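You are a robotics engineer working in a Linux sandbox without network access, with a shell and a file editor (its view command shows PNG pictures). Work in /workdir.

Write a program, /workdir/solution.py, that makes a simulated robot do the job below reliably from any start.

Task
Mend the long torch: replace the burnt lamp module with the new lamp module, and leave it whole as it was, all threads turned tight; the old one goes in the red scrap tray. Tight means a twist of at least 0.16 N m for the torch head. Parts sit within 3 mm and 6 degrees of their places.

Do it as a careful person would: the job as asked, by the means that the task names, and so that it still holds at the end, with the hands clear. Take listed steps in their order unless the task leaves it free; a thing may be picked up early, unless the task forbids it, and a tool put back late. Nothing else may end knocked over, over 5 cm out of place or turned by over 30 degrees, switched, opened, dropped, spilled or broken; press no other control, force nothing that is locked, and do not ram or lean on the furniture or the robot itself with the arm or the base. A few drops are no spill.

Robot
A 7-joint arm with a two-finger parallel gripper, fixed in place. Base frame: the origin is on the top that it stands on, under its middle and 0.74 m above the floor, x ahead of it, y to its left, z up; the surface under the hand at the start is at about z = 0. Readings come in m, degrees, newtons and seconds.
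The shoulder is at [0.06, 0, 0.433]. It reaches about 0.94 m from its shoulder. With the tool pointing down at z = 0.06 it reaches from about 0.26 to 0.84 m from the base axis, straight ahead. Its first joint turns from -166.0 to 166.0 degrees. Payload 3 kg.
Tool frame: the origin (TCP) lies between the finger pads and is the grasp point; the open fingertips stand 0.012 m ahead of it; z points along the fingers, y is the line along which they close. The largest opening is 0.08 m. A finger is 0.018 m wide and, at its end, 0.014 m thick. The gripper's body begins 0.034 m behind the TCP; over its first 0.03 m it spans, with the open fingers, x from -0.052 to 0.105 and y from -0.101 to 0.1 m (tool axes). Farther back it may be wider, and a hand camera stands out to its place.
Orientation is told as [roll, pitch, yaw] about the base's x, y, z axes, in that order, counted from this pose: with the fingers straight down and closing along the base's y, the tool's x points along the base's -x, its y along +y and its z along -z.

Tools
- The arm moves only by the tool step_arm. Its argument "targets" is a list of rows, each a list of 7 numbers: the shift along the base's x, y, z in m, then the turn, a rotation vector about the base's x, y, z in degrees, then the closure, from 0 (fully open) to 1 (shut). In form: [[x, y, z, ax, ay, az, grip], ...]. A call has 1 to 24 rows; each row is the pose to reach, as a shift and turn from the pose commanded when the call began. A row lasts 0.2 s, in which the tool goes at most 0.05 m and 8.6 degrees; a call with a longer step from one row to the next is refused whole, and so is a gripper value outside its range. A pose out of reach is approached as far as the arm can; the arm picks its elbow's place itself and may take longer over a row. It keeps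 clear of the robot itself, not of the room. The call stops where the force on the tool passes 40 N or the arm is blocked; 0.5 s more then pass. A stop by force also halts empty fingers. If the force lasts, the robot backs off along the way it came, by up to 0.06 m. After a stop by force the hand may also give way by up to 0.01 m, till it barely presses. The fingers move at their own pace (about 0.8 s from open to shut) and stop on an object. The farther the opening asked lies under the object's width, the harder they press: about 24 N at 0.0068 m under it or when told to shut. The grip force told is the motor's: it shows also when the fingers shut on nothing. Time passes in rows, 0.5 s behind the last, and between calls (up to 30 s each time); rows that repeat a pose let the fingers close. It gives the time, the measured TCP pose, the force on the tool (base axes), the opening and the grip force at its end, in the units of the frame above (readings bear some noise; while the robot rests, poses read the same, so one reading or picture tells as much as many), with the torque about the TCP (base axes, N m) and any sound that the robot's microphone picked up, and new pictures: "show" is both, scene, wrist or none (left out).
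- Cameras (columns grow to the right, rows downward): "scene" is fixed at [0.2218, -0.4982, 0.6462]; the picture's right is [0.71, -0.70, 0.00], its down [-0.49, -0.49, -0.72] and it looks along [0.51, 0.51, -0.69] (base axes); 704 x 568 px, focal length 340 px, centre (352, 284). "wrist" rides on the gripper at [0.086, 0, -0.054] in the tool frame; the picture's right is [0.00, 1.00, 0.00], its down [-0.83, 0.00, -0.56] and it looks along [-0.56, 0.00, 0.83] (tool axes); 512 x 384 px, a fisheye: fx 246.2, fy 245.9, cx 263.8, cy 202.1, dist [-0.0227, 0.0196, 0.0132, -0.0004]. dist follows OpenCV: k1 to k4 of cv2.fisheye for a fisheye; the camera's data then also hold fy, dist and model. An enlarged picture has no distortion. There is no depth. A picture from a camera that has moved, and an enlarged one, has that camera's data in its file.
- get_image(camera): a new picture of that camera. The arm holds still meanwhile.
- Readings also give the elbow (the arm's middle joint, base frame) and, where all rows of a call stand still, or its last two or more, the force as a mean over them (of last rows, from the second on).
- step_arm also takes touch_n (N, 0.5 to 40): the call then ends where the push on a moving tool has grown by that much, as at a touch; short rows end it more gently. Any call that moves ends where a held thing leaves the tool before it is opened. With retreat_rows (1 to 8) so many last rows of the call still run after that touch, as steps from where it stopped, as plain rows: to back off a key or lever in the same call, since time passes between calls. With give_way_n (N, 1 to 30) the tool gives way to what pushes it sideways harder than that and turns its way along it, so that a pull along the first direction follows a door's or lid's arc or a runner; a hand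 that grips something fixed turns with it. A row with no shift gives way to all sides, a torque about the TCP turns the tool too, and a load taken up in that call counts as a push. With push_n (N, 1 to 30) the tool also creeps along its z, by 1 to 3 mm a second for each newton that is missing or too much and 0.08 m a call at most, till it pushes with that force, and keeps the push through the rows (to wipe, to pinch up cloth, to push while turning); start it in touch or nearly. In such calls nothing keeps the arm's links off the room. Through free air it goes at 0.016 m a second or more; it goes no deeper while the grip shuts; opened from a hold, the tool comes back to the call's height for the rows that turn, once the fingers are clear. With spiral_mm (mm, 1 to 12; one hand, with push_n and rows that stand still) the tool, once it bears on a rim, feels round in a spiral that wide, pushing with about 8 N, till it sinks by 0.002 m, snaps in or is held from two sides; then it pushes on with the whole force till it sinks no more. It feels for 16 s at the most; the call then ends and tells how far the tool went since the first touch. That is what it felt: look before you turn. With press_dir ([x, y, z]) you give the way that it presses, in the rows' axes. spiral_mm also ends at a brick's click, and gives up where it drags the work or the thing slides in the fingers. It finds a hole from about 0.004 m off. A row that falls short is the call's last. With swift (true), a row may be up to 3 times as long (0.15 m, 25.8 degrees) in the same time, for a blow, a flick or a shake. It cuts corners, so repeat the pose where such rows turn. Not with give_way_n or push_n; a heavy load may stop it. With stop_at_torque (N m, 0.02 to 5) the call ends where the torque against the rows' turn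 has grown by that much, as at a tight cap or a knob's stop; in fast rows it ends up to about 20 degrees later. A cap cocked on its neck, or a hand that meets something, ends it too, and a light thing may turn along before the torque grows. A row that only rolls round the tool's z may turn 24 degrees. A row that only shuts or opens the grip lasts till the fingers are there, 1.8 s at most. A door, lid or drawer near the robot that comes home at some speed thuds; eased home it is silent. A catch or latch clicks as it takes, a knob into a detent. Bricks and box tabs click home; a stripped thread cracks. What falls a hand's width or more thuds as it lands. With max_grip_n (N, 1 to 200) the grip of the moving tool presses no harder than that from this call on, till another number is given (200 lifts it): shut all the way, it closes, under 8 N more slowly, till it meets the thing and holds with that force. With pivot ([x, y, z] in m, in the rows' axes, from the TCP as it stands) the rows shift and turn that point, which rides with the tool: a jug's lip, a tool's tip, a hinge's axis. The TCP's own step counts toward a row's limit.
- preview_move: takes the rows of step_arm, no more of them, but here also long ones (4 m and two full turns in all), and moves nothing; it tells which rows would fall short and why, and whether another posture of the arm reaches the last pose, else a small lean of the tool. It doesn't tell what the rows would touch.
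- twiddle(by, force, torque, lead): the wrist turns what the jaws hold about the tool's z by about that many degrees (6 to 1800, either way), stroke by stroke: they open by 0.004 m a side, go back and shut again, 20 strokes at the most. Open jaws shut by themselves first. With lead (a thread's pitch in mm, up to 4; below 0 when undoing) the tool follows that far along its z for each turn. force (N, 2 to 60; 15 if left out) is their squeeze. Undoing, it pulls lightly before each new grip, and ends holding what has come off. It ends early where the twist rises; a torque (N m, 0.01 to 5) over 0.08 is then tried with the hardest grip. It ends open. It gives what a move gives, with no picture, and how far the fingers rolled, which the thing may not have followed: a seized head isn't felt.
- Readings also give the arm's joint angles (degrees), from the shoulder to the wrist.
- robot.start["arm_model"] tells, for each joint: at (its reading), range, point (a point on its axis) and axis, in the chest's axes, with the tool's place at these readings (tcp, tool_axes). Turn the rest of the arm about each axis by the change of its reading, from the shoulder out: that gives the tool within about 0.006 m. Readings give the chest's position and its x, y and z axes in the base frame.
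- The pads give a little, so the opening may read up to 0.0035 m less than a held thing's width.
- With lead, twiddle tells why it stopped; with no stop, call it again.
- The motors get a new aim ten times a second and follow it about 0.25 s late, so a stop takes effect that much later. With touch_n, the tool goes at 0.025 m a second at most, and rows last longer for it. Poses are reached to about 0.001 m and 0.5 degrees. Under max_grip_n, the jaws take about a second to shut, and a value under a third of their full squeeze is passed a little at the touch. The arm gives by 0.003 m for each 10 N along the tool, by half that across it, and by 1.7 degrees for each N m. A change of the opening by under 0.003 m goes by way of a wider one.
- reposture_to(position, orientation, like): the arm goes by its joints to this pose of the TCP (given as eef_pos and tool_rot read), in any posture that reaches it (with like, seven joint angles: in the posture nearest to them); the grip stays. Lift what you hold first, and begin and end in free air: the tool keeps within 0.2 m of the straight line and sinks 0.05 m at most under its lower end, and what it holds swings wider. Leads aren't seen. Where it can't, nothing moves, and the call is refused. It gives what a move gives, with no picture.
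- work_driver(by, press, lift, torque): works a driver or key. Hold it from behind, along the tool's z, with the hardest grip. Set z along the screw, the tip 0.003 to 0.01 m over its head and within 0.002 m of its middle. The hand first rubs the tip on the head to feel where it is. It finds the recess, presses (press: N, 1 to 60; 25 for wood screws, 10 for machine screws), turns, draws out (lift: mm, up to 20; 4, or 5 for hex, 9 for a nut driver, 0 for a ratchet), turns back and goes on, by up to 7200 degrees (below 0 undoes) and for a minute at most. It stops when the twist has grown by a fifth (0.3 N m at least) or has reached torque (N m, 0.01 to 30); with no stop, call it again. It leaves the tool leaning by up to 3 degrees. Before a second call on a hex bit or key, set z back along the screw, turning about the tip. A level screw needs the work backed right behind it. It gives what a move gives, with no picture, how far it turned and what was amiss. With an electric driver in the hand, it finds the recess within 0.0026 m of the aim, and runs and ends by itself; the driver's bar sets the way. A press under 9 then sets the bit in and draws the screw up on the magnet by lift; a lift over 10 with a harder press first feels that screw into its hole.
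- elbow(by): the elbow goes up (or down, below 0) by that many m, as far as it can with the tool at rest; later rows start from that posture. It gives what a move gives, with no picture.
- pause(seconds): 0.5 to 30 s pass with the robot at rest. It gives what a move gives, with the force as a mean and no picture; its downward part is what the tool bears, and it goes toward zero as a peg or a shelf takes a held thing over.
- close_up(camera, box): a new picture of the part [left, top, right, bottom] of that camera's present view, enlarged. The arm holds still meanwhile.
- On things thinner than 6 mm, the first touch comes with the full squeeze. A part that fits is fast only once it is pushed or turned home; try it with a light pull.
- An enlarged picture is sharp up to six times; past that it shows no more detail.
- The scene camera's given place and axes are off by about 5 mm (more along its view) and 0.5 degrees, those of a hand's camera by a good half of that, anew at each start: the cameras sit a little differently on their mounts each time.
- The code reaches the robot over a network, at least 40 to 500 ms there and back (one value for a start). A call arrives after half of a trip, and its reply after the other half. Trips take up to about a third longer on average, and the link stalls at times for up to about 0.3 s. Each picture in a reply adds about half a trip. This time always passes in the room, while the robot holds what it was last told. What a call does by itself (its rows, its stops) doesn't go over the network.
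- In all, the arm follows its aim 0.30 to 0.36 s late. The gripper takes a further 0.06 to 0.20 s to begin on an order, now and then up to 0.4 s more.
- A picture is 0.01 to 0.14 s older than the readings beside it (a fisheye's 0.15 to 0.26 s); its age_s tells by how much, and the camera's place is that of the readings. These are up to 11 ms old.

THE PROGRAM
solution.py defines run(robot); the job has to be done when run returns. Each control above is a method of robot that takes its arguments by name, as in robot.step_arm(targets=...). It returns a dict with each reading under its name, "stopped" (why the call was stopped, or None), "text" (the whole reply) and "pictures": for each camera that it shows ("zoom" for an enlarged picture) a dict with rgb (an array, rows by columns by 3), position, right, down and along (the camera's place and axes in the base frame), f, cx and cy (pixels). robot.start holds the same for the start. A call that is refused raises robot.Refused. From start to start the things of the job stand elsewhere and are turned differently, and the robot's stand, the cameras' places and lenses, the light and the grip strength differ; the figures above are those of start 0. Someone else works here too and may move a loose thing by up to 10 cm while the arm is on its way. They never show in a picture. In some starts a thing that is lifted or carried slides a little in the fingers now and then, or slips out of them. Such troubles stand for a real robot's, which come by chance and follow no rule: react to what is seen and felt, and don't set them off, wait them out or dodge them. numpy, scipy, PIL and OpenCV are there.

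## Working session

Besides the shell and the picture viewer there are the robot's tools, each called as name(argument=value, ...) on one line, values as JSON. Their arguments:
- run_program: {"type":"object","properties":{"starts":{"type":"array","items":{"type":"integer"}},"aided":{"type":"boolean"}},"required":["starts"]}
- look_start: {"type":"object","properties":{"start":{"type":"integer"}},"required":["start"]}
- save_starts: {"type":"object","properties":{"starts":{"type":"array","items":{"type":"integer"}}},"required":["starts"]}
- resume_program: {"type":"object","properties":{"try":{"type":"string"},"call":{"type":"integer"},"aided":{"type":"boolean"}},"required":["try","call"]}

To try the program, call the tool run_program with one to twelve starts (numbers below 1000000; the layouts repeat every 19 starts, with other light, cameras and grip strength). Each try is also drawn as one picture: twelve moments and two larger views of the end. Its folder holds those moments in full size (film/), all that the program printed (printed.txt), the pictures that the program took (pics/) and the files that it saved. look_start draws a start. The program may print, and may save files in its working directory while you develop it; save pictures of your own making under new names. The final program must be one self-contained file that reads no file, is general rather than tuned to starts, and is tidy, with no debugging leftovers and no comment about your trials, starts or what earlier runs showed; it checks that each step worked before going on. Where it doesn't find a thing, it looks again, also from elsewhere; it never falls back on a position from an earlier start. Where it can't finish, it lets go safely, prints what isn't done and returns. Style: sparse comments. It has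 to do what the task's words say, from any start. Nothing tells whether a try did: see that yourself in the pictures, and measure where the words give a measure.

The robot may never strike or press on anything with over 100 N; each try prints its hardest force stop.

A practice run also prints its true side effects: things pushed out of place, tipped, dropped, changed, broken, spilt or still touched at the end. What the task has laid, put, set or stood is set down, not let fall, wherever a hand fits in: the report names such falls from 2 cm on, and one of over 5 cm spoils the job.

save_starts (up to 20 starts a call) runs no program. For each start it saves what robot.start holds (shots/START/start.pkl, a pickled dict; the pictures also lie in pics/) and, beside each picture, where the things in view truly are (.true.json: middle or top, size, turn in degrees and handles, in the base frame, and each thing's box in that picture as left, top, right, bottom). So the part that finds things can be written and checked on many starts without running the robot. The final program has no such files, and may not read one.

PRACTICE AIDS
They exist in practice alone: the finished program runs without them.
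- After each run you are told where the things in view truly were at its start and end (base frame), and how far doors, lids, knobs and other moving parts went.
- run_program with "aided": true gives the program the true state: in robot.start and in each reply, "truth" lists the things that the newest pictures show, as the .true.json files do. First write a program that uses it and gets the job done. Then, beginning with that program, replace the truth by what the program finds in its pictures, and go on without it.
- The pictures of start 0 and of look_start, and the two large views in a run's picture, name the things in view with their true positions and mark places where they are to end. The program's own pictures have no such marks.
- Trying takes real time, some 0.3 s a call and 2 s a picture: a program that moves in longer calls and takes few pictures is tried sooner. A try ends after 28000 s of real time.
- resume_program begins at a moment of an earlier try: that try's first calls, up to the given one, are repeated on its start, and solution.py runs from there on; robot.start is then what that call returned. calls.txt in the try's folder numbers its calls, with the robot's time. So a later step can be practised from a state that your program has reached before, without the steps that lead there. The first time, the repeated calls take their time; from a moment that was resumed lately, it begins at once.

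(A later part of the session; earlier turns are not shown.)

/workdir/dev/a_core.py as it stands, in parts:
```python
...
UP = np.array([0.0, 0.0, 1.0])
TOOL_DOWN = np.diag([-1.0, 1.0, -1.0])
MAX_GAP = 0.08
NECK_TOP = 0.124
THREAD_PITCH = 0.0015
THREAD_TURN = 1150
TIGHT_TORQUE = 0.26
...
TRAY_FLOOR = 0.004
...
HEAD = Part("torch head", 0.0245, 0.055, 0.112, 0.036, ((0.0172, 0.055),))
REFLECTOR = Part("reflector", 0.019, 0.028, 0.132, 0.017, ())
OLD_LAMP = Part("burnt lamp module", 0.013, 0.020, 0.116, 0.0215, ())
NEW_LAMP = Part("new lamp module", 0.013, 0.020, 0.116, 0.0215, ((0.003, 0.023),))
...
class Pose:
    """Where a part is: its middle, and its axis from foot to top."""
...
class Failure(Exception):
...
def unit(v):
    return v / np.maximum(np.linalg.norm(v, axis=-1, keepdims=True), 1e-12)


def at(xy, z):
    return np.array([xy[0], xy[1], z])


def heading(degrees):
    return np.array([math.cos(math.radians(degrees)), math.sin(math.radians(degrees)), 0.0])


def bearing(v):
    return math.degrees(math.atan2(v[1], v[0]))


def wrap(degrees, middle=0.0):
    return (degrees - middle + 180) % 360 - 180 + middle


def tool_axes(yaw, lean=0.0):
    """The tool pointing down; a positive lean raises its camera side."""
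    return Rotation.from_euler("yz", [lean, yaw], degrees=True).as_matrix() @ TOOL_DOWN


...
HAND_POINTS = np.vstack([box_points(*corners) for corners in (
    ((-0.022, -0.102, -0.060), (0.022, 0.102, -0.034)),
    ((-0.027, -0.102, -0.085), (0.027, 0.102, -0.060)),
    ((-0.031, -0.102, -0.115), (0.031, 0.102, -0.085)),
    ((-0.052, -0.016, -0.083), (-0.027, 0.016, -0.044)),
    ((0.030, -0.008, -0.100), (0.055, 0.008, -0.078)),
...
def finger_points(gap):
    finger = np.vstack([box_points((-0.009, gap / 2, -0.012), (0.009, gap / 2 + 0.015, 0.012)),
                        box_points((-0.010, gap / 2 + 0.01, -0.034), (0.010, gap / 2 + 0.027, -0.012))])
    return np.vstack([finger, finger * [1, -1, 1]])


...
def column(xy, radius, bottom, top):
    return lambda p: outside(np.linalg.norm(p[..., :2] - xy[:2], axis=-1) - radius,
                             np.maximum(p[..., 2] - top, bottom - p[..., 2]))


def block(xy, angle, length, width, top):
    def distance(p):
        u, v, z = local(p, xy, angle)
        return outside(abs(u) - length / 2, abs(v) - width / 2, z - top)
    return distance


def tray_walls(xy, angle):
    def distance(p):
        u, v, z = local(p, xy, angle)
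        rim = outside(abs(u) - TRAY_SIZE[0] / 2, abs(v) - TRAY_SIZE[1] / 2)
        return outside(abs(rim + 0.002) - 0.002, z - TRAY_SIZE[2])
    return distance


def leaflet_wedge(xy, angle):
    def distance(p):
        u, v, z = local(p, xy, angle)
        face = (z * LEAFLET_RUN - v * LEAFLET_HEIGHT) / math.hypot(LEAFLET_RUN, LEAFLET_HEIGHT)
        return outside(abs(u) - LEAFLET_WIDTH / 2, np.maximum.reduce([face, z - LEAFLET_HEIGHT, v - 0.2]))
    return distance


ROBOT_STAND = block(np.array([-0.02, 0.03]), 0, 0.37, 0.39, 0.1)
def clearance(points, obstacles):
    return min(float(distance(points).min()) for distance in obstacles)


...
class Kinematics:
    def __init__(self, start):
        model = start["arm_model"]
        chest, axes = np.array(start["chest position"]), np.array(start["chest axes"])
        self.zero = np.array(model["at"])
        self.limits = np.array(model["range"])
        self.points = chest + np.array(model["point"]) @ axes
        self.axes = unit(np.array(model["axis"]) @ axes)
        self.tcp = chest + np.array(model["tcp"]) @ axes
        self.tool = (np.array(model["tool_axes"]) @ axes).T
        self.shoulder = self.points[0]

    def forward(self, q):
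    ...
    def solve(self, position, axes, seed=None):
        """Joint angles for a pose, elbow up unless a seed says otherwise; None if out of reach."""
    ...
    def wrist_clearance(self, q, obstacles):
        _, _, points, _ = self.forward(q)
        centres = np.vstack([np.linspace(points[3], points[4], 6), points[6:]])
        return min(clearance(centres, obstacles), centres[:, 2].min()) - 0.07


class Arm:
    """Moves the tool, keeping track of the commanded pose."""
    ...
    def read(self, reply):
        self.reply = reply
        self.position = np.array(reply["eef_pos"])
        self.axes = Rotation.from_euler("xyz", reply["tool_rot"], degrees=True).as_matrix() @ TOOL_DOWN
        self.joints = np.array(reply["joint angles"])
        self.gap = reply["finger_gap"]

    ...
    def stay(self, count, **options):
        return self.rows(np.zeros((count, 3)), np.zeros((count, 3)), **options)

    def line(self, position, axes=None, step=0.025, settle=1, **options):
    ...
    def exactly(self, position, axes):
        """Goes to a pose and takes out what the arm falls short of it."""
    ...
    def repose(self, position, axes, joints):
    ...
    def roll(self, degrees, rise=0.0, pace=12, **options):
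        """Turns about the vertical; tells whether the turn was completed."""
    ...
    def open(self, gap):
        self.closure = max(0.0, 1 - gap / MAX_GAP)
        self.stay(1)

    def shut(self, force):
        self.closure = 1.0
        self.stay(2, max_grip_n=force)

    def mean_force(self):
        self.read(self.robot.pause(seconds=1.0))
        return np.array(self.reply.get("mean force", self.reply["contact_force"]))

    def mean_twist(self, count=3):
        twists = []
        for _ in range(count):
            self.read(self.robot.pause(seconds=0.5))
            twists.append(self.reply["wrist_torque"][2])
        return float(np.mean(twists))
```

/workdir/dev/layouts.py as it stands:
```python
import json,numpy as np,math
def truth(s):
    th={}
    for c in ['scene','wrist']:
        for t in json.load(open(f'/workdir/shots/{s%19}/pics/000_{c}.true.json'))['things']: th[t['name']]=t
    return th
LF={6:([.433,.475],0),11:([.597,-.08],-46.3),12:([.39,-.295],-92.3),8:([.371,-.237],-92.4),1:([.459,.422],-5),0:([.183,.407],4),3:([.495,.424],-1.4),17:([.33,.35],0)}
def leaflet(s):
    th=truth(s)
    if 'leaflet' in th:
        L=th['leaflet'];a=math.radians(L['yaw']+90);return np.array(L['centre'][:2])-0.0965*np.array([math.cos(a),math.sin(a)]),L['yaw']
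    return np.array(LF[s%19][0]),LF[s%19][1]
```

```bash
cd /workdir; cat > dev/b_view.py <<'EOF'


# ---------------------------------------------------------------- pictures

class View:
    """A picture with its camera; mount corrects the hand camera's place in the tool frame."""

    def __init__(self, picture, tool=None, mount=np.zeros(6)):
        self.picture, self.tool = picture, tool
        self.rgb = picture["rgb"]
        self.origin = np.array(picture["position"])
        self.axes = Rotation.from_matrix(np.array([picture[k] for k in ("right", "down", "along")]).T).as_matrix()
        if tool is not None:
            self.origin = self.origin + tool[1] @ mount[:3]
            self.axes = Rotation.from_rotvec(tool[1] @ mount[3:]).as_matrix() @ self.axes

    def project(self, points):
        x, y, z = np.moveaxis((points - self.origin) @ self.axes, -1, 0)
        camera = self.picture
        if "dist" in camera:
            off_axis = np.hypot(x, y) + 1e-9
            angle = np.minimum(np.arctan2(off_axis, z), 1.5)
            scale = angle * np.polyval([*camera["dist"][::-1], 1], angle ** 2) / off_axis
        else:
            scale = 1 / np.maximum(z, 1e-3)
        return np.stack([camera["cx"] + camera["f"] * scale * x,
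                         camera["cy"] + camera.get("fy", camera["f"]) * scale * y], -1)
EOF
cat > dev/d_job.py <<'EOF'


# ---------------------------------------------------------------- the job

class Dropped(Exception):
    pass


@dataclass
class Approach:
    """A tool pose, and the direction from which it is reached."""
    point: np.ndarray
    yaw: float
    lean: float = 0.0
    back: np.ndarray = None

    def __post_init__(self):
        self.axes = tool_axes(self.yaw, self.lean)
        self.back = UP if self.back is None else self.back


class Job:
    def __init__(self, robot):
        self.robot = robot
        self.arm = Arm(robot)
        self.kinematics = self.arm.kinematics
        self.eyes = Eyes(robot, self.arm)
        self.torch = self.holder_angle = self.leaflet = self.tray = None
        self.stack = [OLD_LAMP, REFLECTOR, HEAD]
        self.places = {}
        self.held = self.grip = None
        self.way_out = UP

    # ------------------------------------------------------------ moving about

    def obstacles(self, without=None):
        found = [ROBOT_STAND]
        if self.torch is not None:
            found += [column(self.torch, 0.015, 0, 0.102), column(self.torch, 0.024, 0.102, 0.113),
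                      column(self.torch, 0.019, 0.113, NECK_TOP),
                      block(self.torch, self.holder_angle, 0.058, 0.058, 0.042),
                      block(self.torch, self.holder_angle, 0.118, 0.069, 0.010)]
            found += [column(self.torch, part.radius, part.seat, part.seat + part.height + 0.005)
                      for part in self.stack if part is not without]
        if self.leaflet:
            found.append(leaflet_wedge(*self.leaflet))
        if self.tray:
            found.append(tray_walls(*self.tray))
        for part, pose in self.places.items():
            if part is not without:
                upright = abs(pose.axis[2]) > 0.7
                found.append(column(pose.centre, part.radius * (1 if upright else 1.5), 0, 2 * pose.centre[2] + 0.005))
        return found

    def outline(self):
        """Points of the hand and its load, in the tool frame."""
        points = [HAND_POINTS, finger_points(self.arm.gap)]
        if self.held:
            points += [rim(self.grip, self.held.radius, side * self.held.height / 2) for side in (-1, 1)]
        return np.vstack(points)

    def radial(self, point):
        return bearing(point - self.kinematics.shoulder)

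    def plan(self, target, gap, leans=(0,), yaws=None, without=None, wanted=0.02, least=0.002):
        """The plainest approach that leaves room; target gives the TCP's place for a yaw and lean."""
        obstacles, fingers = self.obstacles(without), finger_points(gap)
        steps = np.array([0, 0.015, 0.03, 0.045, 0.06, 0.08, 0.1, 0.14, 0.2])[:, None, None]
        if yaws is None:
            yaws = self.radial(target(0, 0)) + np.array(sorted(range(-105, 200, 5), key=lambda y: abs(y - 30)))
        best, best_room = None, least
        for lean in leans:
            for yaw in yaws:
                for slanted in (False, True)[:2 if lean else 1]:
                    way = Approach(target(yaw, lean), yaw, lean)
                    way.back = -way.axes[:, 2] if slanted else UP
                    path = way.point + steps * way.back
                    room = clearance(path + fingers @ way.axes.T, obstacles) + 0.004
                    room = wanted if room > 0.012 else room
                    if room <= best_room:
                        continue
                    hand = path + HAND_POINTS @ way.axes.T
                    room = min(room, hand[..., 2].min(), clearance(hand, obstacles))
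                    if room <= best_room:
                        continue
                    joints = self.kinematics.solve(way.point, way.axes)
                    if joints is None or self.kinematics.wrist_clearance(joints, obstacles) < 0.01:
                        continue
                    if self.kinematics.solve(way.point + 0.14 * way.back, way.axes) is None:
                        continue
                    if room >= wanted:
                        return way
                    best, best_room = way, room + 0.0005
        return best

    def travel(self, way, distance):
        """Goes over everything in the way to the given distance short of an approach's pose."""
        arm, obstacles, outline = self.arm, self.obstacles(), self.outline()
        goal = way.point + distance * way.back
        for height in np.arange(0.07, 0.46, 0.02):
            start = arm.aim + self.way_out * max(0, height - arm.aim[2]) / self.way_out[2]
            end = goal + way.back * max(0, height - goal[2]) / way.back[2]
            first = self.kinematics.solve(start, arm.aim_axes, arm.joints)
            last = self.kinematics.solve(end, way.axes)
            if first is None or last is None:
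                continue
            poses = [self.kinematics.forward(q) for q in np.linspace(first, last, 24)]
            swept = np.array([tcp + outline @ axes.T for tcp, axes, _, _ in poses])
            if min(clearance(swept, obstacles), swept[..., 2].min()) > 0.018:
                break
        else:
            raise Failure("there is no clear way for the arm")
        if np.linalg.norm(start - arm.aim) > 0.001:
            self.expect(arm.line(start, settle=0))
        self.expect(arm.repose(end, way.axes, last))
        self.way_out = way.back
        if np.linalg.norm(end - goal) > 0.001:
            self.expect(arm.line(goal, settle=2))

    def expect(self, arrived=True):
        if self.held and self.arm.gap < self.held.radius:
            raise Dropped
        if not arrived:
            raise Failure(f"the arm was stopped: {self.arm.reply['stopped']}")

    def touch(self, position, force=3.0):
        """Creeps toward a position; tells whether something was met."""
        met = not self.arm.line(position, step=0.002, settle=0, touch_n=force)
        self.expect()
        return met

    # ------------------------------------------------------------ taking and putting

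    def grasp_height(self, part, lean):
        lean = math.radians(abs(lean))
        return part.grasp + max(0.0, 0.012 * math.cos(lean) + 0.009 * math.sin(lean) - 0.012)

    def close_on(self, part, pose):
        """Shuts the jaws; tells whether the part is between them."""
        arm = self.arm
        arm.shut(40)
        if abs(arm.gap - 2 * part.radius + 0.001) > 0.0035:
            return False
        self.held = part
        self.grip = Pose((pose.centre - arm.position) @ arm.axes * [1, 0, 1], pose.axis @ arm.axes)
        self.places.pop(part, None)
        return True

    def let_go(self, slack=0.018):
        part, arm = self.held, self.arm
        pose = Pose(arm.position + arm.axes @ self.grip.centre, arm.axes @ self.grip.axis)
        arm.open(2 * part.radius + slack)
        self.held = None
        return pose

    def seated(self, part):
        return Pose(at(self.torch, part.seat + part.height / 2), UP)

    def over_torch(self, part, turn=30):
        return Approach(at(self.torch, part.seat + part.grasp), self.radial(self.torch) + turn)

    def take_from_torch(self, part):
        arm, way = self.arm, self.over_torch(part)
        arm.open(2 * part.radius + 0.024)
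        self.travel(way, 0.055)
        self.eyes.note("torch", part, self.seated(part).centre)
        self.expect(arm.exactly(way.point, way.axes))
        if not self.close_on(part, self.seated(part)):
            raise Failure(f"the {part.name} is not in the torch")
        self.stack.remove(part)
        self.expect(arm.line(way.point + 0.012 * UP, step=0.003, settle=0))
        self.expect(arm.line(way.point + 0.04 * UP, step=0.01, settle=2))
        self.eyes.note("held", part)

    def take_from_table(self, part):
        arm, gap = self.arm, 2 * part.radius + (0.016 if part.radius < 0.015 else 0.024)
        for _ in range(5):
            pose = self.places[part]
            way = self.plan(lambda yaw, lean: at(pose.centre, self.grasp_height(part, lean)), gap,
                            (0, 10, -10, 20, -18, 30, -25), without=part)
            if way is None:
                raise Failure(f"the hand does not fit round the {part.name}")
            print("  way", part.name, round(way.yaw - self.radial(way.point)), way.lean, way.back.round(2))
            arm.open(gap)
            self.travel(way, 0.06)
            seen = self.places[part] = self.eyes.locate(part, pose)
            if np.linalg.norm(seen.centre - pose.centre) > 0.004:
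                continue
            way.point = at(seen.centre, way.point[2])
            if not self.touch(way.point + 0.004 * way.back) and arm.exactly(way.point, way.axes):
                self.eyes.note("around", part)
                if self.close_on(part, seen):
                    self.expect(arm.line(way.point + 0.03 * way.back, step=0.01, settle=2))
                    self.eyes.note("held", part)
                    return
                arm.open(gap)
            arm.line(way.point + 0.06 * way.back)
            self.places[part] = self.eyes.locate(part, seen)
        raise Failure(f"the {part.name} could not be grasped")

    def upright_lean(self):
        """The lean at which the held part stands upright."""
        return -math.degrees(math.atan2(-self.grip.axis[0], -self.grip.axis[2]))

    def standing(self, xy, foot):
        """For plan: the TCP's place with the held part's foot at a point."""
        centre = at(xy, foot + self.held.height / 2)
        return lambda yaw, lean: centre - tool_axes(yaw, lean) @ self.grip.centre

    def set_down(self, way):
        self.expect(self.arm.line(way.point + 0.012 * way.back, step=0.02))
        self.grip = self.eyes.in_hand(self.held, self.grip)
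        if not self.touch(way.point - 0.012 * UP):
            raise Failure(f"nothing bears the {self.held.name}")
        part = self.held
        self.places[part] = self.let_go(0.012)
        self.arm.line(self.arm.aim + 0.06 * way.back, step=0.015, settle=2)
        self.eyes.note("put", part, self.places[part].centre)

    def park(self):
        part = self.held
        for spot in self.eyes.free_spots(self):
            way = self.plan(self.standing(spot, 0), 2 * part.radius + 0.024, (self.upright_lean(),), least=0.019)
            if way:
                self.travel(way, 0.07)
                self.eyes.note("spot", part, at(spot, 0.0), full=True)
                return self.set_down(way)
        raise Failure(f"there is no free place for the {part.name}")

    def scrap(self):
        for _ in range(4):
            xy = self.tray[0]
            way = self.plan(self.standing(xy, TRAY_FLOOR), 2 * self.held.radius + 0.012, (0, 10, -10, 20, -18, 30))
            if way is None:
                raise Failure("the hand does not fit into the tray")
            self.travel(way, 0.07)
            self.tray = self.eyes.tray(self.tray)
            if np.linalg.norm(self.tray[0] - xy) < 0.006:
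                return self.set_down(way)
        raise Failure("the tray does not stay in its place")

    def put_on_torch(self):
        arm, part = self.arm, self.held
        rim_height = max([NECK_TOP] + [below.seat + below.height + 0.005 for below in self.stack])
        yaw = self.radial(self.torch) + 45
        for _ in range(3):
            lean = self.upright_lean()
            way = Approach(self.standing(self.torch, part.seat)(yaw, lean), yaw, lean)
            self.travel(way, rim_height - part.seat + 0.025)
            self.grip = self.eyes.in_hand(part, self.grip)
            self.eyes.note("above", part, at(self.torch, rim_height))
            lean = self.upright_lean()
            way = Approach(self.standing(self.torch, part.seat)(yaw, lean), yaw, lean)
            self.expect(arm.exactly(way.point + (rim_height - part.seat + 0.004) * UP, way.axes))
            self.touch(at(arm.aim, way.point[2] - 0.004))
            short = arm.position[2] - way.point[2]
            self.eyes.log(f"landed short {short * 1000:.1f}", part)
            if short > (0.007 if part is HEAD else 0.0018):
                arm.stay(3, push_n=8, spiral_mm=4)
                print(arm.reply["text"].split("chest axes")[1][55:])
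                short = arm.position[2] - way.point[2]
                self.eyes.log(f"spiral short {short * 1000:.1f}", part)
            if short < (0.007 if part is HEAD else 0.0018):
                self.stack.append(part)
                if part is not HEAD:
                    self.let_go()
                    arm.line(arm.aim + 0.05 * UP, step=0.015, settle=2)
                    self.eyes.note("seated", part, self.seated(part).centre)
                return
            self.expect(arm.line(arm.aim + 0.03 * UP, step=0.01))
        raise Failure(f"the {part.name} does not go into its place")

    # ------------------------------------------------------------ the thread

    def regrip_head(self, turn, height):
        arm, way = self.arm, self.over_torch(HEAD, turn)
        self.held = None
        arm.open(0.072)
        yaw = wrap(bearing(arm.aim_axes[:, 1]) - 90, self.radial(self.torch) + 45)
        if abs(way.yaw - yaw) > 1:
            self.expect(arm.roll(way.yaw - yaw, pace=22))
        self.expect(arm.line(way.point + height * UP, way.axes, settle=1))
        if not self.close_on(HEAD, Pose(self.seated(HEAD).centre + height * UP, UP)):
            raise Failure("the torch head is not between the fingers")

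    def unscrew(self):
        arm, way, stroke = self.arm, self.over_torch(HEAD, 70), 208
        arm.open(MAX_GAP)
        self.travel(way, 0.05)
        self.expect(arm.line(way.point, step=0.015))
        for turned in range(0, 2400, stroke):
            self.regrip_head(-85, min(turned, THREAD_TURN) / 360 * THREAD_PITCH)
            lead = np.clip(THREAD_TURN - turned, 0, stroke) / 360 * THREAD_PITCH
            self.expect(arm.roll(stroke, lead, pace=8.4))
            self.eyes.log("stroke", HEAD)
            if turned + stroke < THREAD_TURN:
                continue
            home = arm.aim
            self.expect(arm.line(home + 0.008 * UP, step=0.002))
            load = -arm.mean_force()[2]
            self.eyes.log(f"load {load:.1f}", HEAD)
            if load < 2.5:
                self.stack.remove(HEAD)
                self.expect(arm.line(home + 0.06 * UP, step=0.008, settle=2))
                self.eyes.note("held", HEAD)
                return
            self.expect(arm.line(home, step=0.002))
        raise Failure("the torch head does not come off")

    def screw_on(self):
        arm, turned, stroke = self.arm, 0.0, 120
        while turned < 2200:
            before = arm.axes
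            arm.line(arm.aim - 0.0008 * UP, settle=0)
            loose = arm.roll(-stroke, -stroke / 360 * THREAD_PITCH, pace=8, stop_at_torque=0.12)
            turned += wrap(bearing(before[:, 1]) - bearing(arm.axes[:, 1]), 150)
            self.eyes.log(f"turned {turned:.0f}", HEAD)
            if not loose:
                for _ in range(20):
                    twist = arm.mean_twist()
                    self.eyes.log(f"twist {twist:.2f}", HEAD)
                    if twist > TIGHT_TORQUE:
                        self.let_go(0.03)
                        arm.line(arm.aim + 0.065 * UP, step=0.015, settle=2)
                        self.eyes.note("seated", HEAD, self.seated(HEAD).centre)
                        return
                    arm.roll(-3)
            stroke = 192
            self.regrip_head(130, max(0, THREAD_TURN - turned) / 360 * THREAD_PITCH)
        raise Failure("the torch head does not get tight")

    def mend(self):
        self.eyes.survey(self)
        self.unscrew()
        self.park()
        self.take_from_torch(REFLECTOR)
        self.park()
        self.take_from_torch(OLD_LAMP)
        self.scrap()
        for part in (NEW_LAMP, REFLECTOR, HEAD):
            self.take_from_table(part)
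            self.put_on_torch()
        self.screw_on()
        self.arm.line(self.arm.aim + 0.08 * UP)


def run(robot):
    job = Job(robot)
    try:
        job.mend()
        print("done")
    except (Failure, Dropped) as failure:
        print("not done:", repr(failure), job.arm.reply["text"][-300:])
        job.eyes.aftermath(job)
    finally:
        job.eyes.save()
EOF
cat > dev/c_aided.py <<'EOF'


def rim(pose, radius, offset, count=16):
    side = unit(np.cross(pose.axis, [0.3, 0.9, 0.1]))
    angles = np.linspace(0, 2 * np.pi, count, endpoint=False)[:, None]
    return pose.centre + offset * pose.axis + radius * (np.cos(angles) * side + np.sin(angles) * np.cross(pose.axis, side))


import pickle
exec(open('/workdir/dev/layouts.py').read())
NAMES = {HEAD: 'torch head', REFLECTOR: 'reflector', OLD_LAMP: 'burnt lamp module', NEW_LAMP: 'lamp module'}


class Eyes:
    def __init__(self, robot, arm):
        import os
        self.robot, self.arm, self.shots, self.true = robot, arm, [], {}
        self.number = int(os.getcwd().split('start')[-1])
        self.true = truth(self.number)
        self.learn(robot.start)
        for p in robot.start['pictures'].values():
            self.keep('start', None, p)

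    def learn(self, reply):
        for t in reply.get('truth', []):
            self.true[t['name']] = t
        self.fresh = [t['name'] for t in reply.get('truth', [])]

    def keep(self, tag, part, picture):
        self.shots.append(dict(tag=tag, part=part and NAMES[part], picture=picture, tool=(self.arm.position, self.arm.axes),
                               gap=self.arm.gap, true=dict(self.true), fresh=self.fresh))

    def save(self):
        pickle.dump(self.shots, open('shots.pkl', 'wb'))

    def full(self, tag, part=None, camera='wrist'):
        r = self.robot.get_image(camera=camera); self.learn(r); self.keep(tag, part, r['pictures'][camera])

    def zoom(self, tag, part, point, reach):
        start = self.robot.start
        R0 = Rotation.from_euler('xyz', start['tool_rot'], degrees=True).as_matrix() @ TOOL_DOWN
        v = View(start['pictures']['wrist'])
        q = np.array(start['eef_pos']) + R0 @ ((point - self.arm.position) @ self.arm.axes)
        u = v.project(q); h = max(45, 246 * reach / np.linalg.norm(q - v.origin))
        box = [int(max(0, u[0] - h)), int(max(0, u[1] - h)), int(min(511, u[0] + h)), int(min(383, u[1] + h))]
        r = self.robot.close_up(camera='wrist', box=box); self.learn(r); self.keep(tag, part, r['pictures']['zoom'])

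    def log(self, text, part):
        a = self.arm; self.learn(a.reply); t = self.true.get(NAMES[part], {})
        c = np.array(t.get('centre', [0, 0, 0]))
        print(f"{a.reply['time']:.0f}s {text} {NAMES[part]} {t.get('centre')} yaw {t.get('yaw')} tilt {t.get('tilt')} inhand {((c - a.position) @ a.axes * 1000).round(1)} gap {a.gap} F {a.reply['contact_force']} Tz {a.reply['wrist_torque'][2]} q3 {a.joints[2]}", '' if NAMES[part] in self.fresh else 'STALE')

    def note(self, tag, part, point=None, full=False):
        if full: self.full(tag, part)
        else:
            if point is None: point = self.arm.position + self.arm.axes[:, 2] * (part.grasp - part.height / 2)
            self.zoom(tag, part, point, part.radius + 0.022)
        self.arm.reply['truth'] = [self.true[n] for n in self.fresh]
        self.log(tag, part)

    def pose(self, part):
        t = self.true[NAMES[part]]
        return Pose(at(t['centre'], part.height / 2), UP)

    def locate(self, part, guess):
        self.full('hover', part); self.note('locate', part, guess.centre)
        return self.pose(part)

    def in_hand(self, part, grip):
        self.note('inhand', part)
        t = self.true[NAMES[part]]; c = np.array(t['centre']) - UP * (0.00225 if part.radius < 0.015 else 0)
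        seen = (c - self.arm.position) @ self.arm.axes * [1, 0, 1]
        if np.linalg.norm(seen - grip.centre) > 0.0015 and NAMES[part] in self.fresh:
            print('  SLID', ((seen - grip.centre) * 1000).round(1))
            return Pose(seen, grip.axis)
        return grip

    def tray(self, guess=None):
        if guess: self.full('tray')
        t = self.true['scrap tray']
        return np.array(t['top'][:2]), t['yaw']

    def free_spots(self, job):
        spots = []
        for r in (0.11, 0.14, 0.17, 0.2, 0.24):
            for a in range(-170, 0, 10):
                s = job.torch + r * heading(job.holder_angle + a)[:2]
                if 0.36 < np.linalg.norm(s - [0.06, 0]) < 0.7 and s @ heading(job.holder_angle + 90)[:2] > 0.02 and clearance(at(s, 0.01), job.obstacles()) > 0.07:
                    spots.append(s)
        return spots

    def survey(self, job):
        t = self.true['long torch body']
        job.torch, job.holder_angle = np.array(t['centre'][:2]), t['yaw']
        job.leaflet = leaflet(self.number); job.tray = self.tray(); job.places[NEW_LAMP] = self.pose(NEW_LAMP)
        for z, turns in ((0.33, (-60, 45, 150)), (0.215, (165, 45, -75))):
            for turn in turns:
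                job.travel(Approach(at(job.torch, z), job.radial(job.torch) + turn), 0)
                if z > 0.3: self.full('survey')
                self.zoom('bezel', HEAD, at(job.torch, 0.167), 0.04)
        if 'leaflet' in self.true:
            L = self.true['leaflet']; job.leaflet = np.array(L['centre'][:2]) - 0.0965 * heading(L['yaw'] + 90)[:2], L['yaw']
        job.tray = self.tray(); job.places[NEW_LAMP] = self.pose(NEW_LAMP)

    def aftermath(self, job):
        self.robot.pause(seconds=3)
        job.held = None
        self.arm.open(0.08); self.arm.line(at(self.arm.aim, 0.33))
        for turn in (-60, 45, 150):
            job.travel(Approach(at(job.torch, 0.33), job.radial(job.torch) + turn), 0); self.full('after')
        self.full('after', camera='scene')
EOF
cat dev/a_core.py dev/b_view.py dev/c_aided.py dev/d_job.py > solution.py; python3 -c "
exec(open('solution.py').read())
R=tool_axes(20,15);g=Pose(np.zeros(3),UP@R);print(-math.degrees(math.atan2(-g.axis[0], -g.axis[2])), R[:,0])"
```

```text
14.999999999999998 [-0.90767337 -0.33036609  0.25881905]
```

run_program(starts=[9,11], aided=true)

```text
start 9: the program crashed; ended at 0 s after 0 calls; force stops 0; side effects: none; picture: runs/007_start9/film.png
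truly, at the start (base frame, m): lamp module middle [0.456, 0.301, 0.012], turned 18.0 degrees; reflector middle [0.384, 0.22, 0.146], turned 0.0 degrees; torch head middle [0.384, 0.22, 0.14], turned 0.0 degrees; burnt lamp module middle [0.384, 0.22, 0.128], turned 0.0 degrees; scrap tray top [0.53, 0.142, 0.004], turned 147.0 degrees; long torch body middle [0.384, 0.22, 0.066], turned 0.0 degrees; red scrap tray middle [0.53, 0.142, 0.011], turned 147.0 degrees; leaflet middle [0.35, 0.461, 0.133], turned 1.0 degrees
truly, at the end (base frame, m): lamp module middle [0.456, 0.301, 0.012], turned 18.0 degrees; reflector middle [0.384, 0.22, 0.146], turned 0.0 degrees; torch head middle [0.384, 0.22, 0.14], turned 0.0 degrees; burnt lamp module middle [0.384, 0.22, 0.128], turned 0.0 degrees; scrap tray top [0.53, 0.142, 0.004], turned 147.0 degrees; long torch body middle [0.384, 0.22, 0.066], turned 0.0 degrees; red scrap tray middle [0.53, 0.142, 0.011], turned 147.0 degrees; leaflet middle [0.35, 0.461, 0.133], turned 1.0 degrees
Traceback (most recent call last):
  File "solution.py", line 773, in run
    job.mend()
    ~~~~~~~~^^
  File "solution.py", line 756, in mend
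    self.eyes.survey(self)
    ~~~~~~~~~~~~~~~~^^^^^^
  File "solution.py", line 410, in survey
    job.travel(Approach(at(job.torch, z), job.radial(job.torch) + turn), 0)
                                          ~~~~~~~~~~^^^^^^^^^^^
  File "solution.py", line 486, in radial
    return bearing(point - self.kinematics.shoulder)
                   ~~~~~~^~~~~~~~~~~~~~~~~~~~~~~~~~
ValueError: operands could not be broadcast together with shapes (2,) (3,)

start 11: the program crashed; ended at 0 s after 0 calls; force stops 0; side effects: none; picture: runs/007_start11/film.png
truly, at the start (base frame, m): lamp module middle [0.483, -0.089, 0.012], turned 177.0 degrees; reflector middle [0.427, -0.116, 0.146], turned -45.0 degrees; torch head middle [0.427, -0.116, 0.14], turned -45.0 degrees; scrap tray top [0.544, -0.188, 0.004], turned -10.0 degrees; long torch body middle [0.427, -0.116, 0.066], turned -45.0 degrees; red scrap tray middle [0.544, -0.188, 0.011], turned -10.0 degrees
truly, at the end (base frame, m): lamp module middle [0.483, -0.089, 0.012], turned 177.0 degrees; reflector middle [0.427, -0.116, 0.146], turned -45.0 degrees; torch head middle [0.427, -0.116, 0.14], turned -45.0 degrees; scrap tray top [0.544, -0.188, 0.004], turned -10.0 degrees; long torch body middle [0.427, -0.116, 0.066], turned -45.0 degrees; red scrap tray middle [0.544, -0.188, 0.011], turned -10.0 degrees
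Traceback (most recent call last):
  File "solution.py", line 773, in run
    job.mend()
    ~~~~~~~~^^
  File "solution.py", line 756, in mend
    self.eyes.survey(self)
    ~~~~~~~~~~~~~~~~^^^^^^
  File "solution.py", line 410, in survey
    job.travel(Approach(at(job.torch, z), job.radial(job.torch) + turn), 0)
                                          ~~~~~~~~~~^^^^^^^^^^^
  File "solution.py", line 486, in radial
    return bearing(point - self.kinematics.shoulder)
                   ~~~~~~^~~~~~~~~~~~~~~~~~~~~~~~~~
ValueError: operands could not be broadcast together with shapes (2,) (3,)
```

```bash
cd /workdir; sed -i 's/return bearing(point - self.kinematics.shoulder)/return bearing(point[:2] - self.kinematics.shoulder[:2])/' dev/d_job.py
cat >> dev/c_aided.py <<'EOF'


_log = open('log.txt', 'w'); _print = print
def print(*a):
    _print(*a, file=_log, flush=True)
    if str(a[0]).startswith(('done', 'not done')): _print(*a)
EOF
cat dev/a_core.py dev/b_view.py dev/c_aided.py dev/d_job.py > solution.py
```

```text
(no output)
```

run_program(starts=[11], aided=true)

```text
start 11: the program ran to its end; ended at 391 s after 232 calls; force stops 0; side effects: none; picture: runs/008_start11/film.png
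truly, at the start (base frame, m): lamp module middle [0.483, -0.089, 0.012], turned 177.0 degrees; reflector middle [0.427, -0.116, 0.146], turned -45.0 degrees; torch head middle [0.427, -0.116, 0.14], turned -45.0 degrees; scrap tray top [0.544, -0.188, 0.004], turned -10.0 degrees; long torch body middle [0.427, -0.116, 0.066], turned -45.0 degrees; red scrap tray middle [0.544, -0.188, 0.011], turned -10.0 degrees
truly, at the end (base frame, m): lamp module middle [0.427, -0.116, 0.128], turned 126.0 degrees; reflector middle [0.427, -0.116, 0.146], turned -33.0 degrees; torch head middle [0.427, -0.116, 0.14], turned 42.0 degrees; burnt lamp module middle [0.544, -0.188, 0.016], turned -111.0 degrees; scrap tray top [0.544, -0.188, 0.004], turned -10.0 degrees; long torch body middle [0.427, -0.116, 0.066], turned -49.0 degrees; red scrap tray middle [0.544, -0.188, 0.011], turned -10.0 degrees; leaflet middle [0.65, 0.004, 0.133], turned -48.0 degrees
done
```

```bash
cd /workdir; cut -c1-170 runs/008_start11/log.txt | sed 's/torch head/H/; s/burnt lamp module/O/; s/lamp module/N/; s/reflector/R/'
```

```text
41s stroke H [0.427, -0.116, 0.141] yaw 163.0 tilt 0 inhand [0.5 0.3 8.6] gap 0.0486 F [-1.4, 0.0, 2.9] Tz -0.05 q3 9.9 
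56s stroke H [0.427, -0.116, 0.142] yaw 11.0 tilt 0 inhand [0.3 0.1 7.6] gap 0.0487 F [-0.3, -0.7, -3.3] Tz -0.02 q3 9.2 
70s stroke H [0.427, -0.116, 0.142] yaw -142.0 tilt 0 inhand [-0.4 -0.2  8.3] gap 0.0483 F [2.6, 2.3, -1.5] Tz 0.0 q3 9.4 
84s stroke H [0.427, -0.116, 0.143] yaw 66.0 tilt 0 inhand [-0.2  0.2  8.4] gap 0.048 F [-0.6, 0.6, 0.2] Tz -0.04 q3 10.1 
97s stroke H [0.427, -0.116, 0.144] yaw -86.0 tilt 0 inhand [-0.6  0.   7.9] gap 0.0475 F [-0.8, -0.2, -0.6] Tz -0.03 q3 9.7 
111s stroke H [0.428, -0.117, 0.144] yaw 122.0 tilt 0 inhand [ 0.9 -0.2  8.1] gap 0.0472 F [-1.6, 1.0, 0.3] Tz 0.01 q3 8.3 
114s load 0.8 H [0.427, -0.117, 0.153] yaw 122.0 tilt 0 inhand [0.7 0.2 7.2] gap 0.0472 F [-0.4, -0.2, -1.1] Tz -0.01 q3 9.4 
117s held H [0.427, -0.116, 0.205] yaw 122.0 tilt 0 inhand [ 0.4 -0.3  7.8] gap 0.0472 F [0.0, 0.2, -0.9] Tz 0.02 q3 13.6 
124s spot H [0.363, -0.205, 0.098] yaw 26.0 tilt 0 inhand [0.5 0.2 7.4] gap 0.0471 F [0.2, -0.6, -0.9] Tz 0.02 q3 0.4 
126s inhand H [0.363, -0.206, 0.041] yaw 26.0 tilt 0 inhand [ 1.2 -0.3  7.3] gap 0.0471 F [-0.3, -0.8, -1.2] Tz -0.05 q3 -0.1 
132s put H [0.363, -0.206, 0.028] yaw 26.0 tilt 0 inhand [ 1.4 -0.5 66.4] gap 0.0612 F [0.9, 1.0, -0.7] Tz 0.02 q3 0.2 
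136s torch R [0.427, -0.116, 0.146] yaw -42.0 tilt 0 inhand [ 0.1 -0.2 58.1] gap 0.0612 F [0.0, -0.6, 0.5] Tz 0.01 q3 10.2 
147s held R [0.427, -0.116, 0.186] yaw -42.0 tilt 0 inhand [ 0.1 -0.6  2.5] gap 0.0374 F [-0.6, -0.7, -0.3] Tz -0.01 q3 9.7 
150s spot R [0.443, -0.286, 0.084] yaw -61.0 tilt 0 inhand [-0.1  0.1  2.2] gap 0.0374 F [0.2, 0.3, -1.3] Tz 0.01 q3 0.6 
152s inhand R [0.442, -0.285, 0.026] yaw -61.0 tilt 0 inhand [0.2 0.3 2.4] gap 0.0374 F [-0.4, 0.6, -0.2] Tz -0.01 q3 0.5 
157s put R [0.442, -0.285, 0.014] yaw -61.0 tilt 0 inhand [-0.4 -1.1 63.2] gap 0.0506 F [0.4, 0.3, 0.1] Tz 0.0 q3 0.6 
162s torch O [0.427, -0.116, 0.128] yaw -42.0 tilt 0 inhand [-0.  -0.2 64.6] gap 0.0506 F [0.0, 0.0, 0.1] Tz 0.0 q3 0.0 
172s held O [0.427, -0.118, 0.168] yaw -42.0 tilt 0 inhand [ 0.2 -0.7  9.2] gap 0.025 F [-1.2, 0.5, -0.5] Tz -0.01 q3 -0.1 
178s inhand O [0.544, -0.189, 0.028] yaw -110.0 tilt 0 inhand [ 0.1 -0.3  9.3] gap 0.025 F [0.0, -0.8, -0.3] Tz 0.01 q3 -0.3 
184s put O [0.544, -0.188, 0.016] yaw -111.0 tilt 0 inhand [-0.1 -0.2 69.7] gap 0.0377 F [0.4, 0.0, 0.2] Tz 0.02 q3 -0.9 
  way new N 80 30 [0. 0. 1.]
197s locate N [0.483, -0.089, 0.012] yaw 177.0 tilt 0 inhand [-36.5  -0.1  61.4] gap 0.0416 F [0.3, -0.3, 0.0] Tz 0.01 q3 -15.4 
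209s around N [0.483, -0.089, 0.012] yaw 177.0 tilt 0 inhand [-5.5 -0.  11.2] gap 0.0416 F [0.6, -0.4, 1.0] Tz 0.03 q3 -15.7 
212s held N [0.483, -0.089, 0.042] yaw 177.0 tilt 0 inhand [-5.3 -0.1 10.2] gap 0.0246 F [0.4, 0.8, -0.6] Tz -0.03 q3 -15.5 
216s inhand N [0.427, -0.116, 0.161] yaw 136.0 tilt 0 inhand [-5.7 -0.  10.7] gap 0.0246 F [-1.0, -0.1, -1.8] Tz -0.01 q3 -6.1 
216s above N [0.427, -0.116, 0.161] yaw 136.0 tilt 0 inhand [-5.7 -0.  10.7] gap 0.0246 F [-1.0, -0.1, -1.8] Tz -0.01 q3 -6.1 
222s landed short 0.4 N [0.428, -0.116, 0.128] yaw 132.0 tilt 0 inhand [-6.2  0.4 11. ] gap 0.0246 F [-0.9, 0.0, 1.2] Tz 0.01 q3 -6.3 
225s seated N [0.427, -0.116, 0.128] yaw 132.0 tilt 0 inhand [-30.3   1.7  54.1] gap 0.0437 F [0.7, 1.0, 0.8] Tz 0.02 q3 -6.1 
  way R 30 0 [0. 0. 1.]
230s locate R [0.442, -0.285, 0.014] yaw -61.0 tilt 0 inhand [ 0.3 -0.9 63.4] gap 0.0619 F [0.7, -0.2, -0.7] Tz -0.03 q3 -0.1 
242s around R [0.442, -0.285, 0.014] yaw -61.0 tilt 0 inhand [ 0.5 -0.3  3. ] gap 0.0619 F [-0.6, 0.7, -0.3] Tz 0.01 q3 -0.1 
246s held R [0.441, -0.286, 0.044] yaw -60.0 tilt 0 inhand [ 0.2 -0.2  2.6] gap 0.0374 F [0.1, 0.0, -0.3] Tz 0.01 q3 -0.1 
250s inhand R [0.427, -0.115, 0.18] yaw -26.0 tilt 0 inhand [0.4 0.1 3.3] gap 0.0374 F [0.3, -0.6, -1.2] Tz -0.02 q3 0.6 
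250s above R [0.427, -0.115, 0.18] yaw -26.0 tilt 0 inhand [0.4 0.1 3.3] gap 0.0374 F [0.3, -0.6, -1.2] Tz -0.02 q3 0.6 
255s landed short 0.2 R [0.428, -0.116, 0.146] yaw -26.0 tilt 0 inhand [ 0.2 -0.4  3.2] gap 0.0374 F [0.0, -0.4, 0.8] Tz 0.01 q3 0.3 
258s seated R [0.427, -0.116, 0.146] yaw -26.0 tilt 0 inhand [ 0.7 -0.  52.8] gap 0.0564 F [-0.3, 1.6, -0.3] Tz 0.03 q3 0.7 
  way H 45 0 [0. 0. 1.]
264s locate H [0.363, -0.206, 0.028] yaw 26.0 tilt 0 inhand [ 1.5 -1.6 67.7] gap 0.0735 F [0.5, -0.4, -1.0] Tz 0.0 q3 0.6 
272s around H [0.363, -0.206, 0.028] yaw 26.0 tilt 0 inhand [-0.  -0.   7.6] gap 0.0735 F [-0.6, -0.9, -0.7] Tz 0.01 q3 2.4 
276s held H [0.363, -0.206, 0.057] yaw 26.0 tilt 0 inhand [ 0.1 -0.2  8. ] gap 0.0469 F [0.1, -0.2, -0.7] Tz -0.02 q3 1.8 
281s inhand H [0.427, -0.117, 0.217] yaw 43.0 tilt 0 inhand [-0.  -0.2  8.4] gap 0.0469 F [0.1, -0.2, -0.7] Tz -0.03 q3 -0.3 
281s above H [0.427, -0.117, 0.217] yaw 43.0 tilt 0 inhand [-0.  -0.2  8.4] gap 0.0469 F [0.1, -0.2, -0.7] Tz -0.03 q3 -0.3 
293s landed short 5.0 H [0.427, -0.116, 0.144] yaw 43.0 tilt 0 inhand [ 0.  -0.1  8.6] gap 0.0469 F [0.0, 0.4, 0.0] Tz -0.03 q3 -0.2 
298s turned 120 H [0.427, -0.116, 0.144] yaw -77.0 tilt 0 inhand [-0.1  0.2  8.2] gap 0.0469 F [1.4, -0.2, -0.8] Tz 0.01 q3 -20.8 
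312s turned 312 H [0.427, -0.116, 0.143] yaw 91.0 tilt 0 inhand [-0.2 -0.2  8.6] gap 0.0481 F [1.0, -1.5, 2.8] Tz 0.04 q3 -17.8 
325s turned 504 H [0.427, -0.116, 0.142] yaw -101.0 tilt 0 inhand [0.4 0.1 8.5] gap 0.0481 F [2.2, 1.2, -0.2] Tz 0.06 q3 -19.0 
338s turned 695 H [0.427, -0.116, 0.141] yaw 68.0 tilt 0 inhand [ 0.2 -0.2  9.3] gap 0.0488 F [-0.2, 1.4, 4.2] Tz 0.0 q3 -19.2 
352s turned 888 H [0.427, -0.116, 0.141] yaw -125.0 tilt 0 inhand [-0.5 -0.1  7.7] gap 0.0469 F [-1.7, 0.3, 3.6] Tz 0.0 q3 -17.7 
366s turned 1070 H [0.427, -0.116, 0.14] yaw 53.0 tilt 0 inhand [-0.  -0.4  7.8] gap 0.0487 F [0.0, -2.0, 0.3] Tz -0.24 q3 -16.6 
369s twist -0.20 H [0.427, -0.116, 0.14] yaw 53.0 tilt 0 inhand [ 0.1 -0.3  7.8] gap 0.0487 F [0.7, -1.6, -0.3] Tz -0.18 q3 -16.5 
373s twist 0.02 H [0.427, -0.116, 0.14] yaw 51.0 tilt 0 inhand [ 0.1 -0.2  7.8] gap 0.0487 F [-0.2, -0.2, 0.1] Tz 0.01 q3 -17.0 
377s twist 0.01 H [0.427, -0.116, 0.14] yaw 48.0 tilt 0 inhand [ 0.1 -0.2  7.8] gap 0.0487 F [0.3, 1.3, 0.0] Tz -0.03 q3 -17.5 
381s twist 0.22 H [0.427, -0.116, 0.14] yaw 45.0 tilt 0 inhand [ 0.3 -0.2  7.8] gap 0.0487 F [0.8, -1.2, 0.5] Tz 0.2 q3 -18.0 
386s twist 0.27 H [0.427, -0.116, 0.14] yaw 42.0 tilt 0 inhand [ 0.3 -0.4  7.8] gap 0.0487 F [0.2, 0.0, 0.1] Tz 0.28 q3 -18.5 
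389s seated H [0.427, -0.116, 0.14] yaw 42.0 tilt 0 inhand [ 0.6  1.9 72.1] gap 0.0786 F [0.1, 0.4, -0.2] Tz 0.0 q3 -33.9 
done
```

```bash
cd /workdir; python3 - <<'EOF'
import re
c=open('runs/008_start11/calls.txt').read().split('\n')
t=[(l.split()[3],float(l.split()[1])) for l in c if l]
print([(n[:4],round(b-a,1)) for (_,a),(n,b) in zip(t[:50],t[1:51])])
s=open('dev/d_job.py').read()
a=s.index('    def regrip_head');b=s.index('    def mend')
s=s[:a]+'''    def regrip_head(self, turn, height):
        arm, way = self.arm, self.over_torch(HEAD, turn)
        self.held = None
        arm.open(0.068)
        yaw = wrap(bearing(arm.aim_axes[:, 1]) - 90, self.radial(self.torch) + 45)
        if abs(way.yaw - yaw) > 6:
            self.expect(arm.roll(way.yaw - yaw, pace=23))
        self.expect(arm.line(way.point + height * UP, way.axes, settle=0))
        if not self.close_on(HEAD, Pose(self.seated(HEAD).centre + height * UP, UP)):
            raise Failure("the torch head is not between the fingers")

    def unscrew(self):
        arm, way = self.arm, self.over_torch(HEAD, 60)
        arm.open(MAX_GAP)
        self.travel(way, 0.05)
        self.expect(arm.line(way.point, step=0.015, settle=0))
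        turned = 0
        while turned < 2 * THREAD_TURN:
            stroke = 232 if turned < THREAD_TURN else 150
            self.regrip_head(-95, min(turned, THREAD_TURN) / 360 * THREAD_PITCH)
            self.expect(arm.roll(stroke, pace=13))
            turned += stroke
            self.eyes.log("stroke", HEAD)
            if turned < THREAD_TURN:
                continue
            home = arm.aim
            self.expect(arm.line(home + 0.009 * UP, step=0.003))
            load = -arm.mean_force()[2]
            self.eyes.log(f"load {load:.1f}", HEAD)
            if load < 2.5:
                self.stack.remove(HEAD)
                self.expect(arm.line(home + 0.06 * UP, step=0.01, settle=2))
                self.eyes.note("held", HEAD)
                return
            self.expect(arm.line(home, step=0.003))
        raise Failure("the torch head does not come off")

    def screw_on(self):
        arm, turned, stroke = self.arm, 0.0, 130
        while turned < 2 * THREAD_TURN:
            before = arm.axes
            if turned < 300:
                arm.line(arm.aim - 0.001 * UP, settle=0)
            pace = 13 if turned + stroke < THREAD_TURN - 100 else 6
            loose = arm.roll(-stroke, pace=pace, stop_at_torque=0.12)
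            turned += wrap(bearing(before[:, 1]) - bearing(arm.axes[:, 1]), 150)
            self.eyes.log(f"turned {turned:.0f} {arm.reply['stopped']}", HEAD)
            if not loose:
                for _ in range(12):
                    twist = arm.mean_twist(2)
                    self.eyes.log(f"twist {twist:.2f}", HEAD)
                    if twist > TIGHT_TORQUE:
                        self.let_go(0.03)
                        arm.line(arm.aim + 0.065 * UP, step=0.015, settle=2)
                        self.eyes.note("seated", HEAD, self.seated(HEAD).centre)
                        return
                    arm.roll(-3 if twist > 0.1 else -5)
            stroke = 232 if turned + 232 < THREAD_TURN - 100 else 200
            self.regrip_head(155, max(0, THREAD_TURN - turned) / 360 * THREAD_PITCH)
        raise Failure("the torch head does not get tight")

'''+s[b:]
open('dev/d_job.py','w').write(s)
s=open('dev/a_core.py').read()
s=s.replace('THREAD_TURN = 1150','THREAD_TURN = 1090').replace("self.stay(2, max_grip_n=force)","self.stay(1, max_grip_n=force)")
open('dev/a_core.py','w').write(s)
EOF
cat dev/a_core.py dev/b_view.py dev/c_aided.py dev/d_job.py > solution.py
```

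```text
[('get_', 0.1), ('clos', 0.1), ('repo', 3.5), ('get_', 0.1), ('clos', 0.1), ('repo', 3.6), ('get_', 0.0), ('clos', 0.2), ('repo', 1.6), ('clos', 0.1), ('repo', 3.8), ('clos', 0.1), ('repo', 3.9), ('clos', 0.0), ('step', 1.0), ('repo', 4.4), ('step', 1.7), ('step', 1.1), ('step', 2.4), ('step', 1.1), ('step', 2.2), ('step', 5.5), ('step', 0.9), ('step', 1.3), ('step', 2.8), ('step', 1.1), ('step', 2.1), ('step', 6.5), ('step', 0.9), ('step', 2.2), ('step', 2.7), ('step', 1.1), ('step', 2.2), ('step', 5.5), ('step', 0.9), ('step', 1.2), ('step', 2.7), ('step', 1.1), ('step', 2.2), ('step', 5.5), ('step', 0.9), ('step', 1.4), ('step', 2.7), ('step', 1.1), ('step', 1.5), ('step', 5.5), ('step', 1.0), ('step', 1.3), ('step', 2.7), ('step', 1.1)]
```

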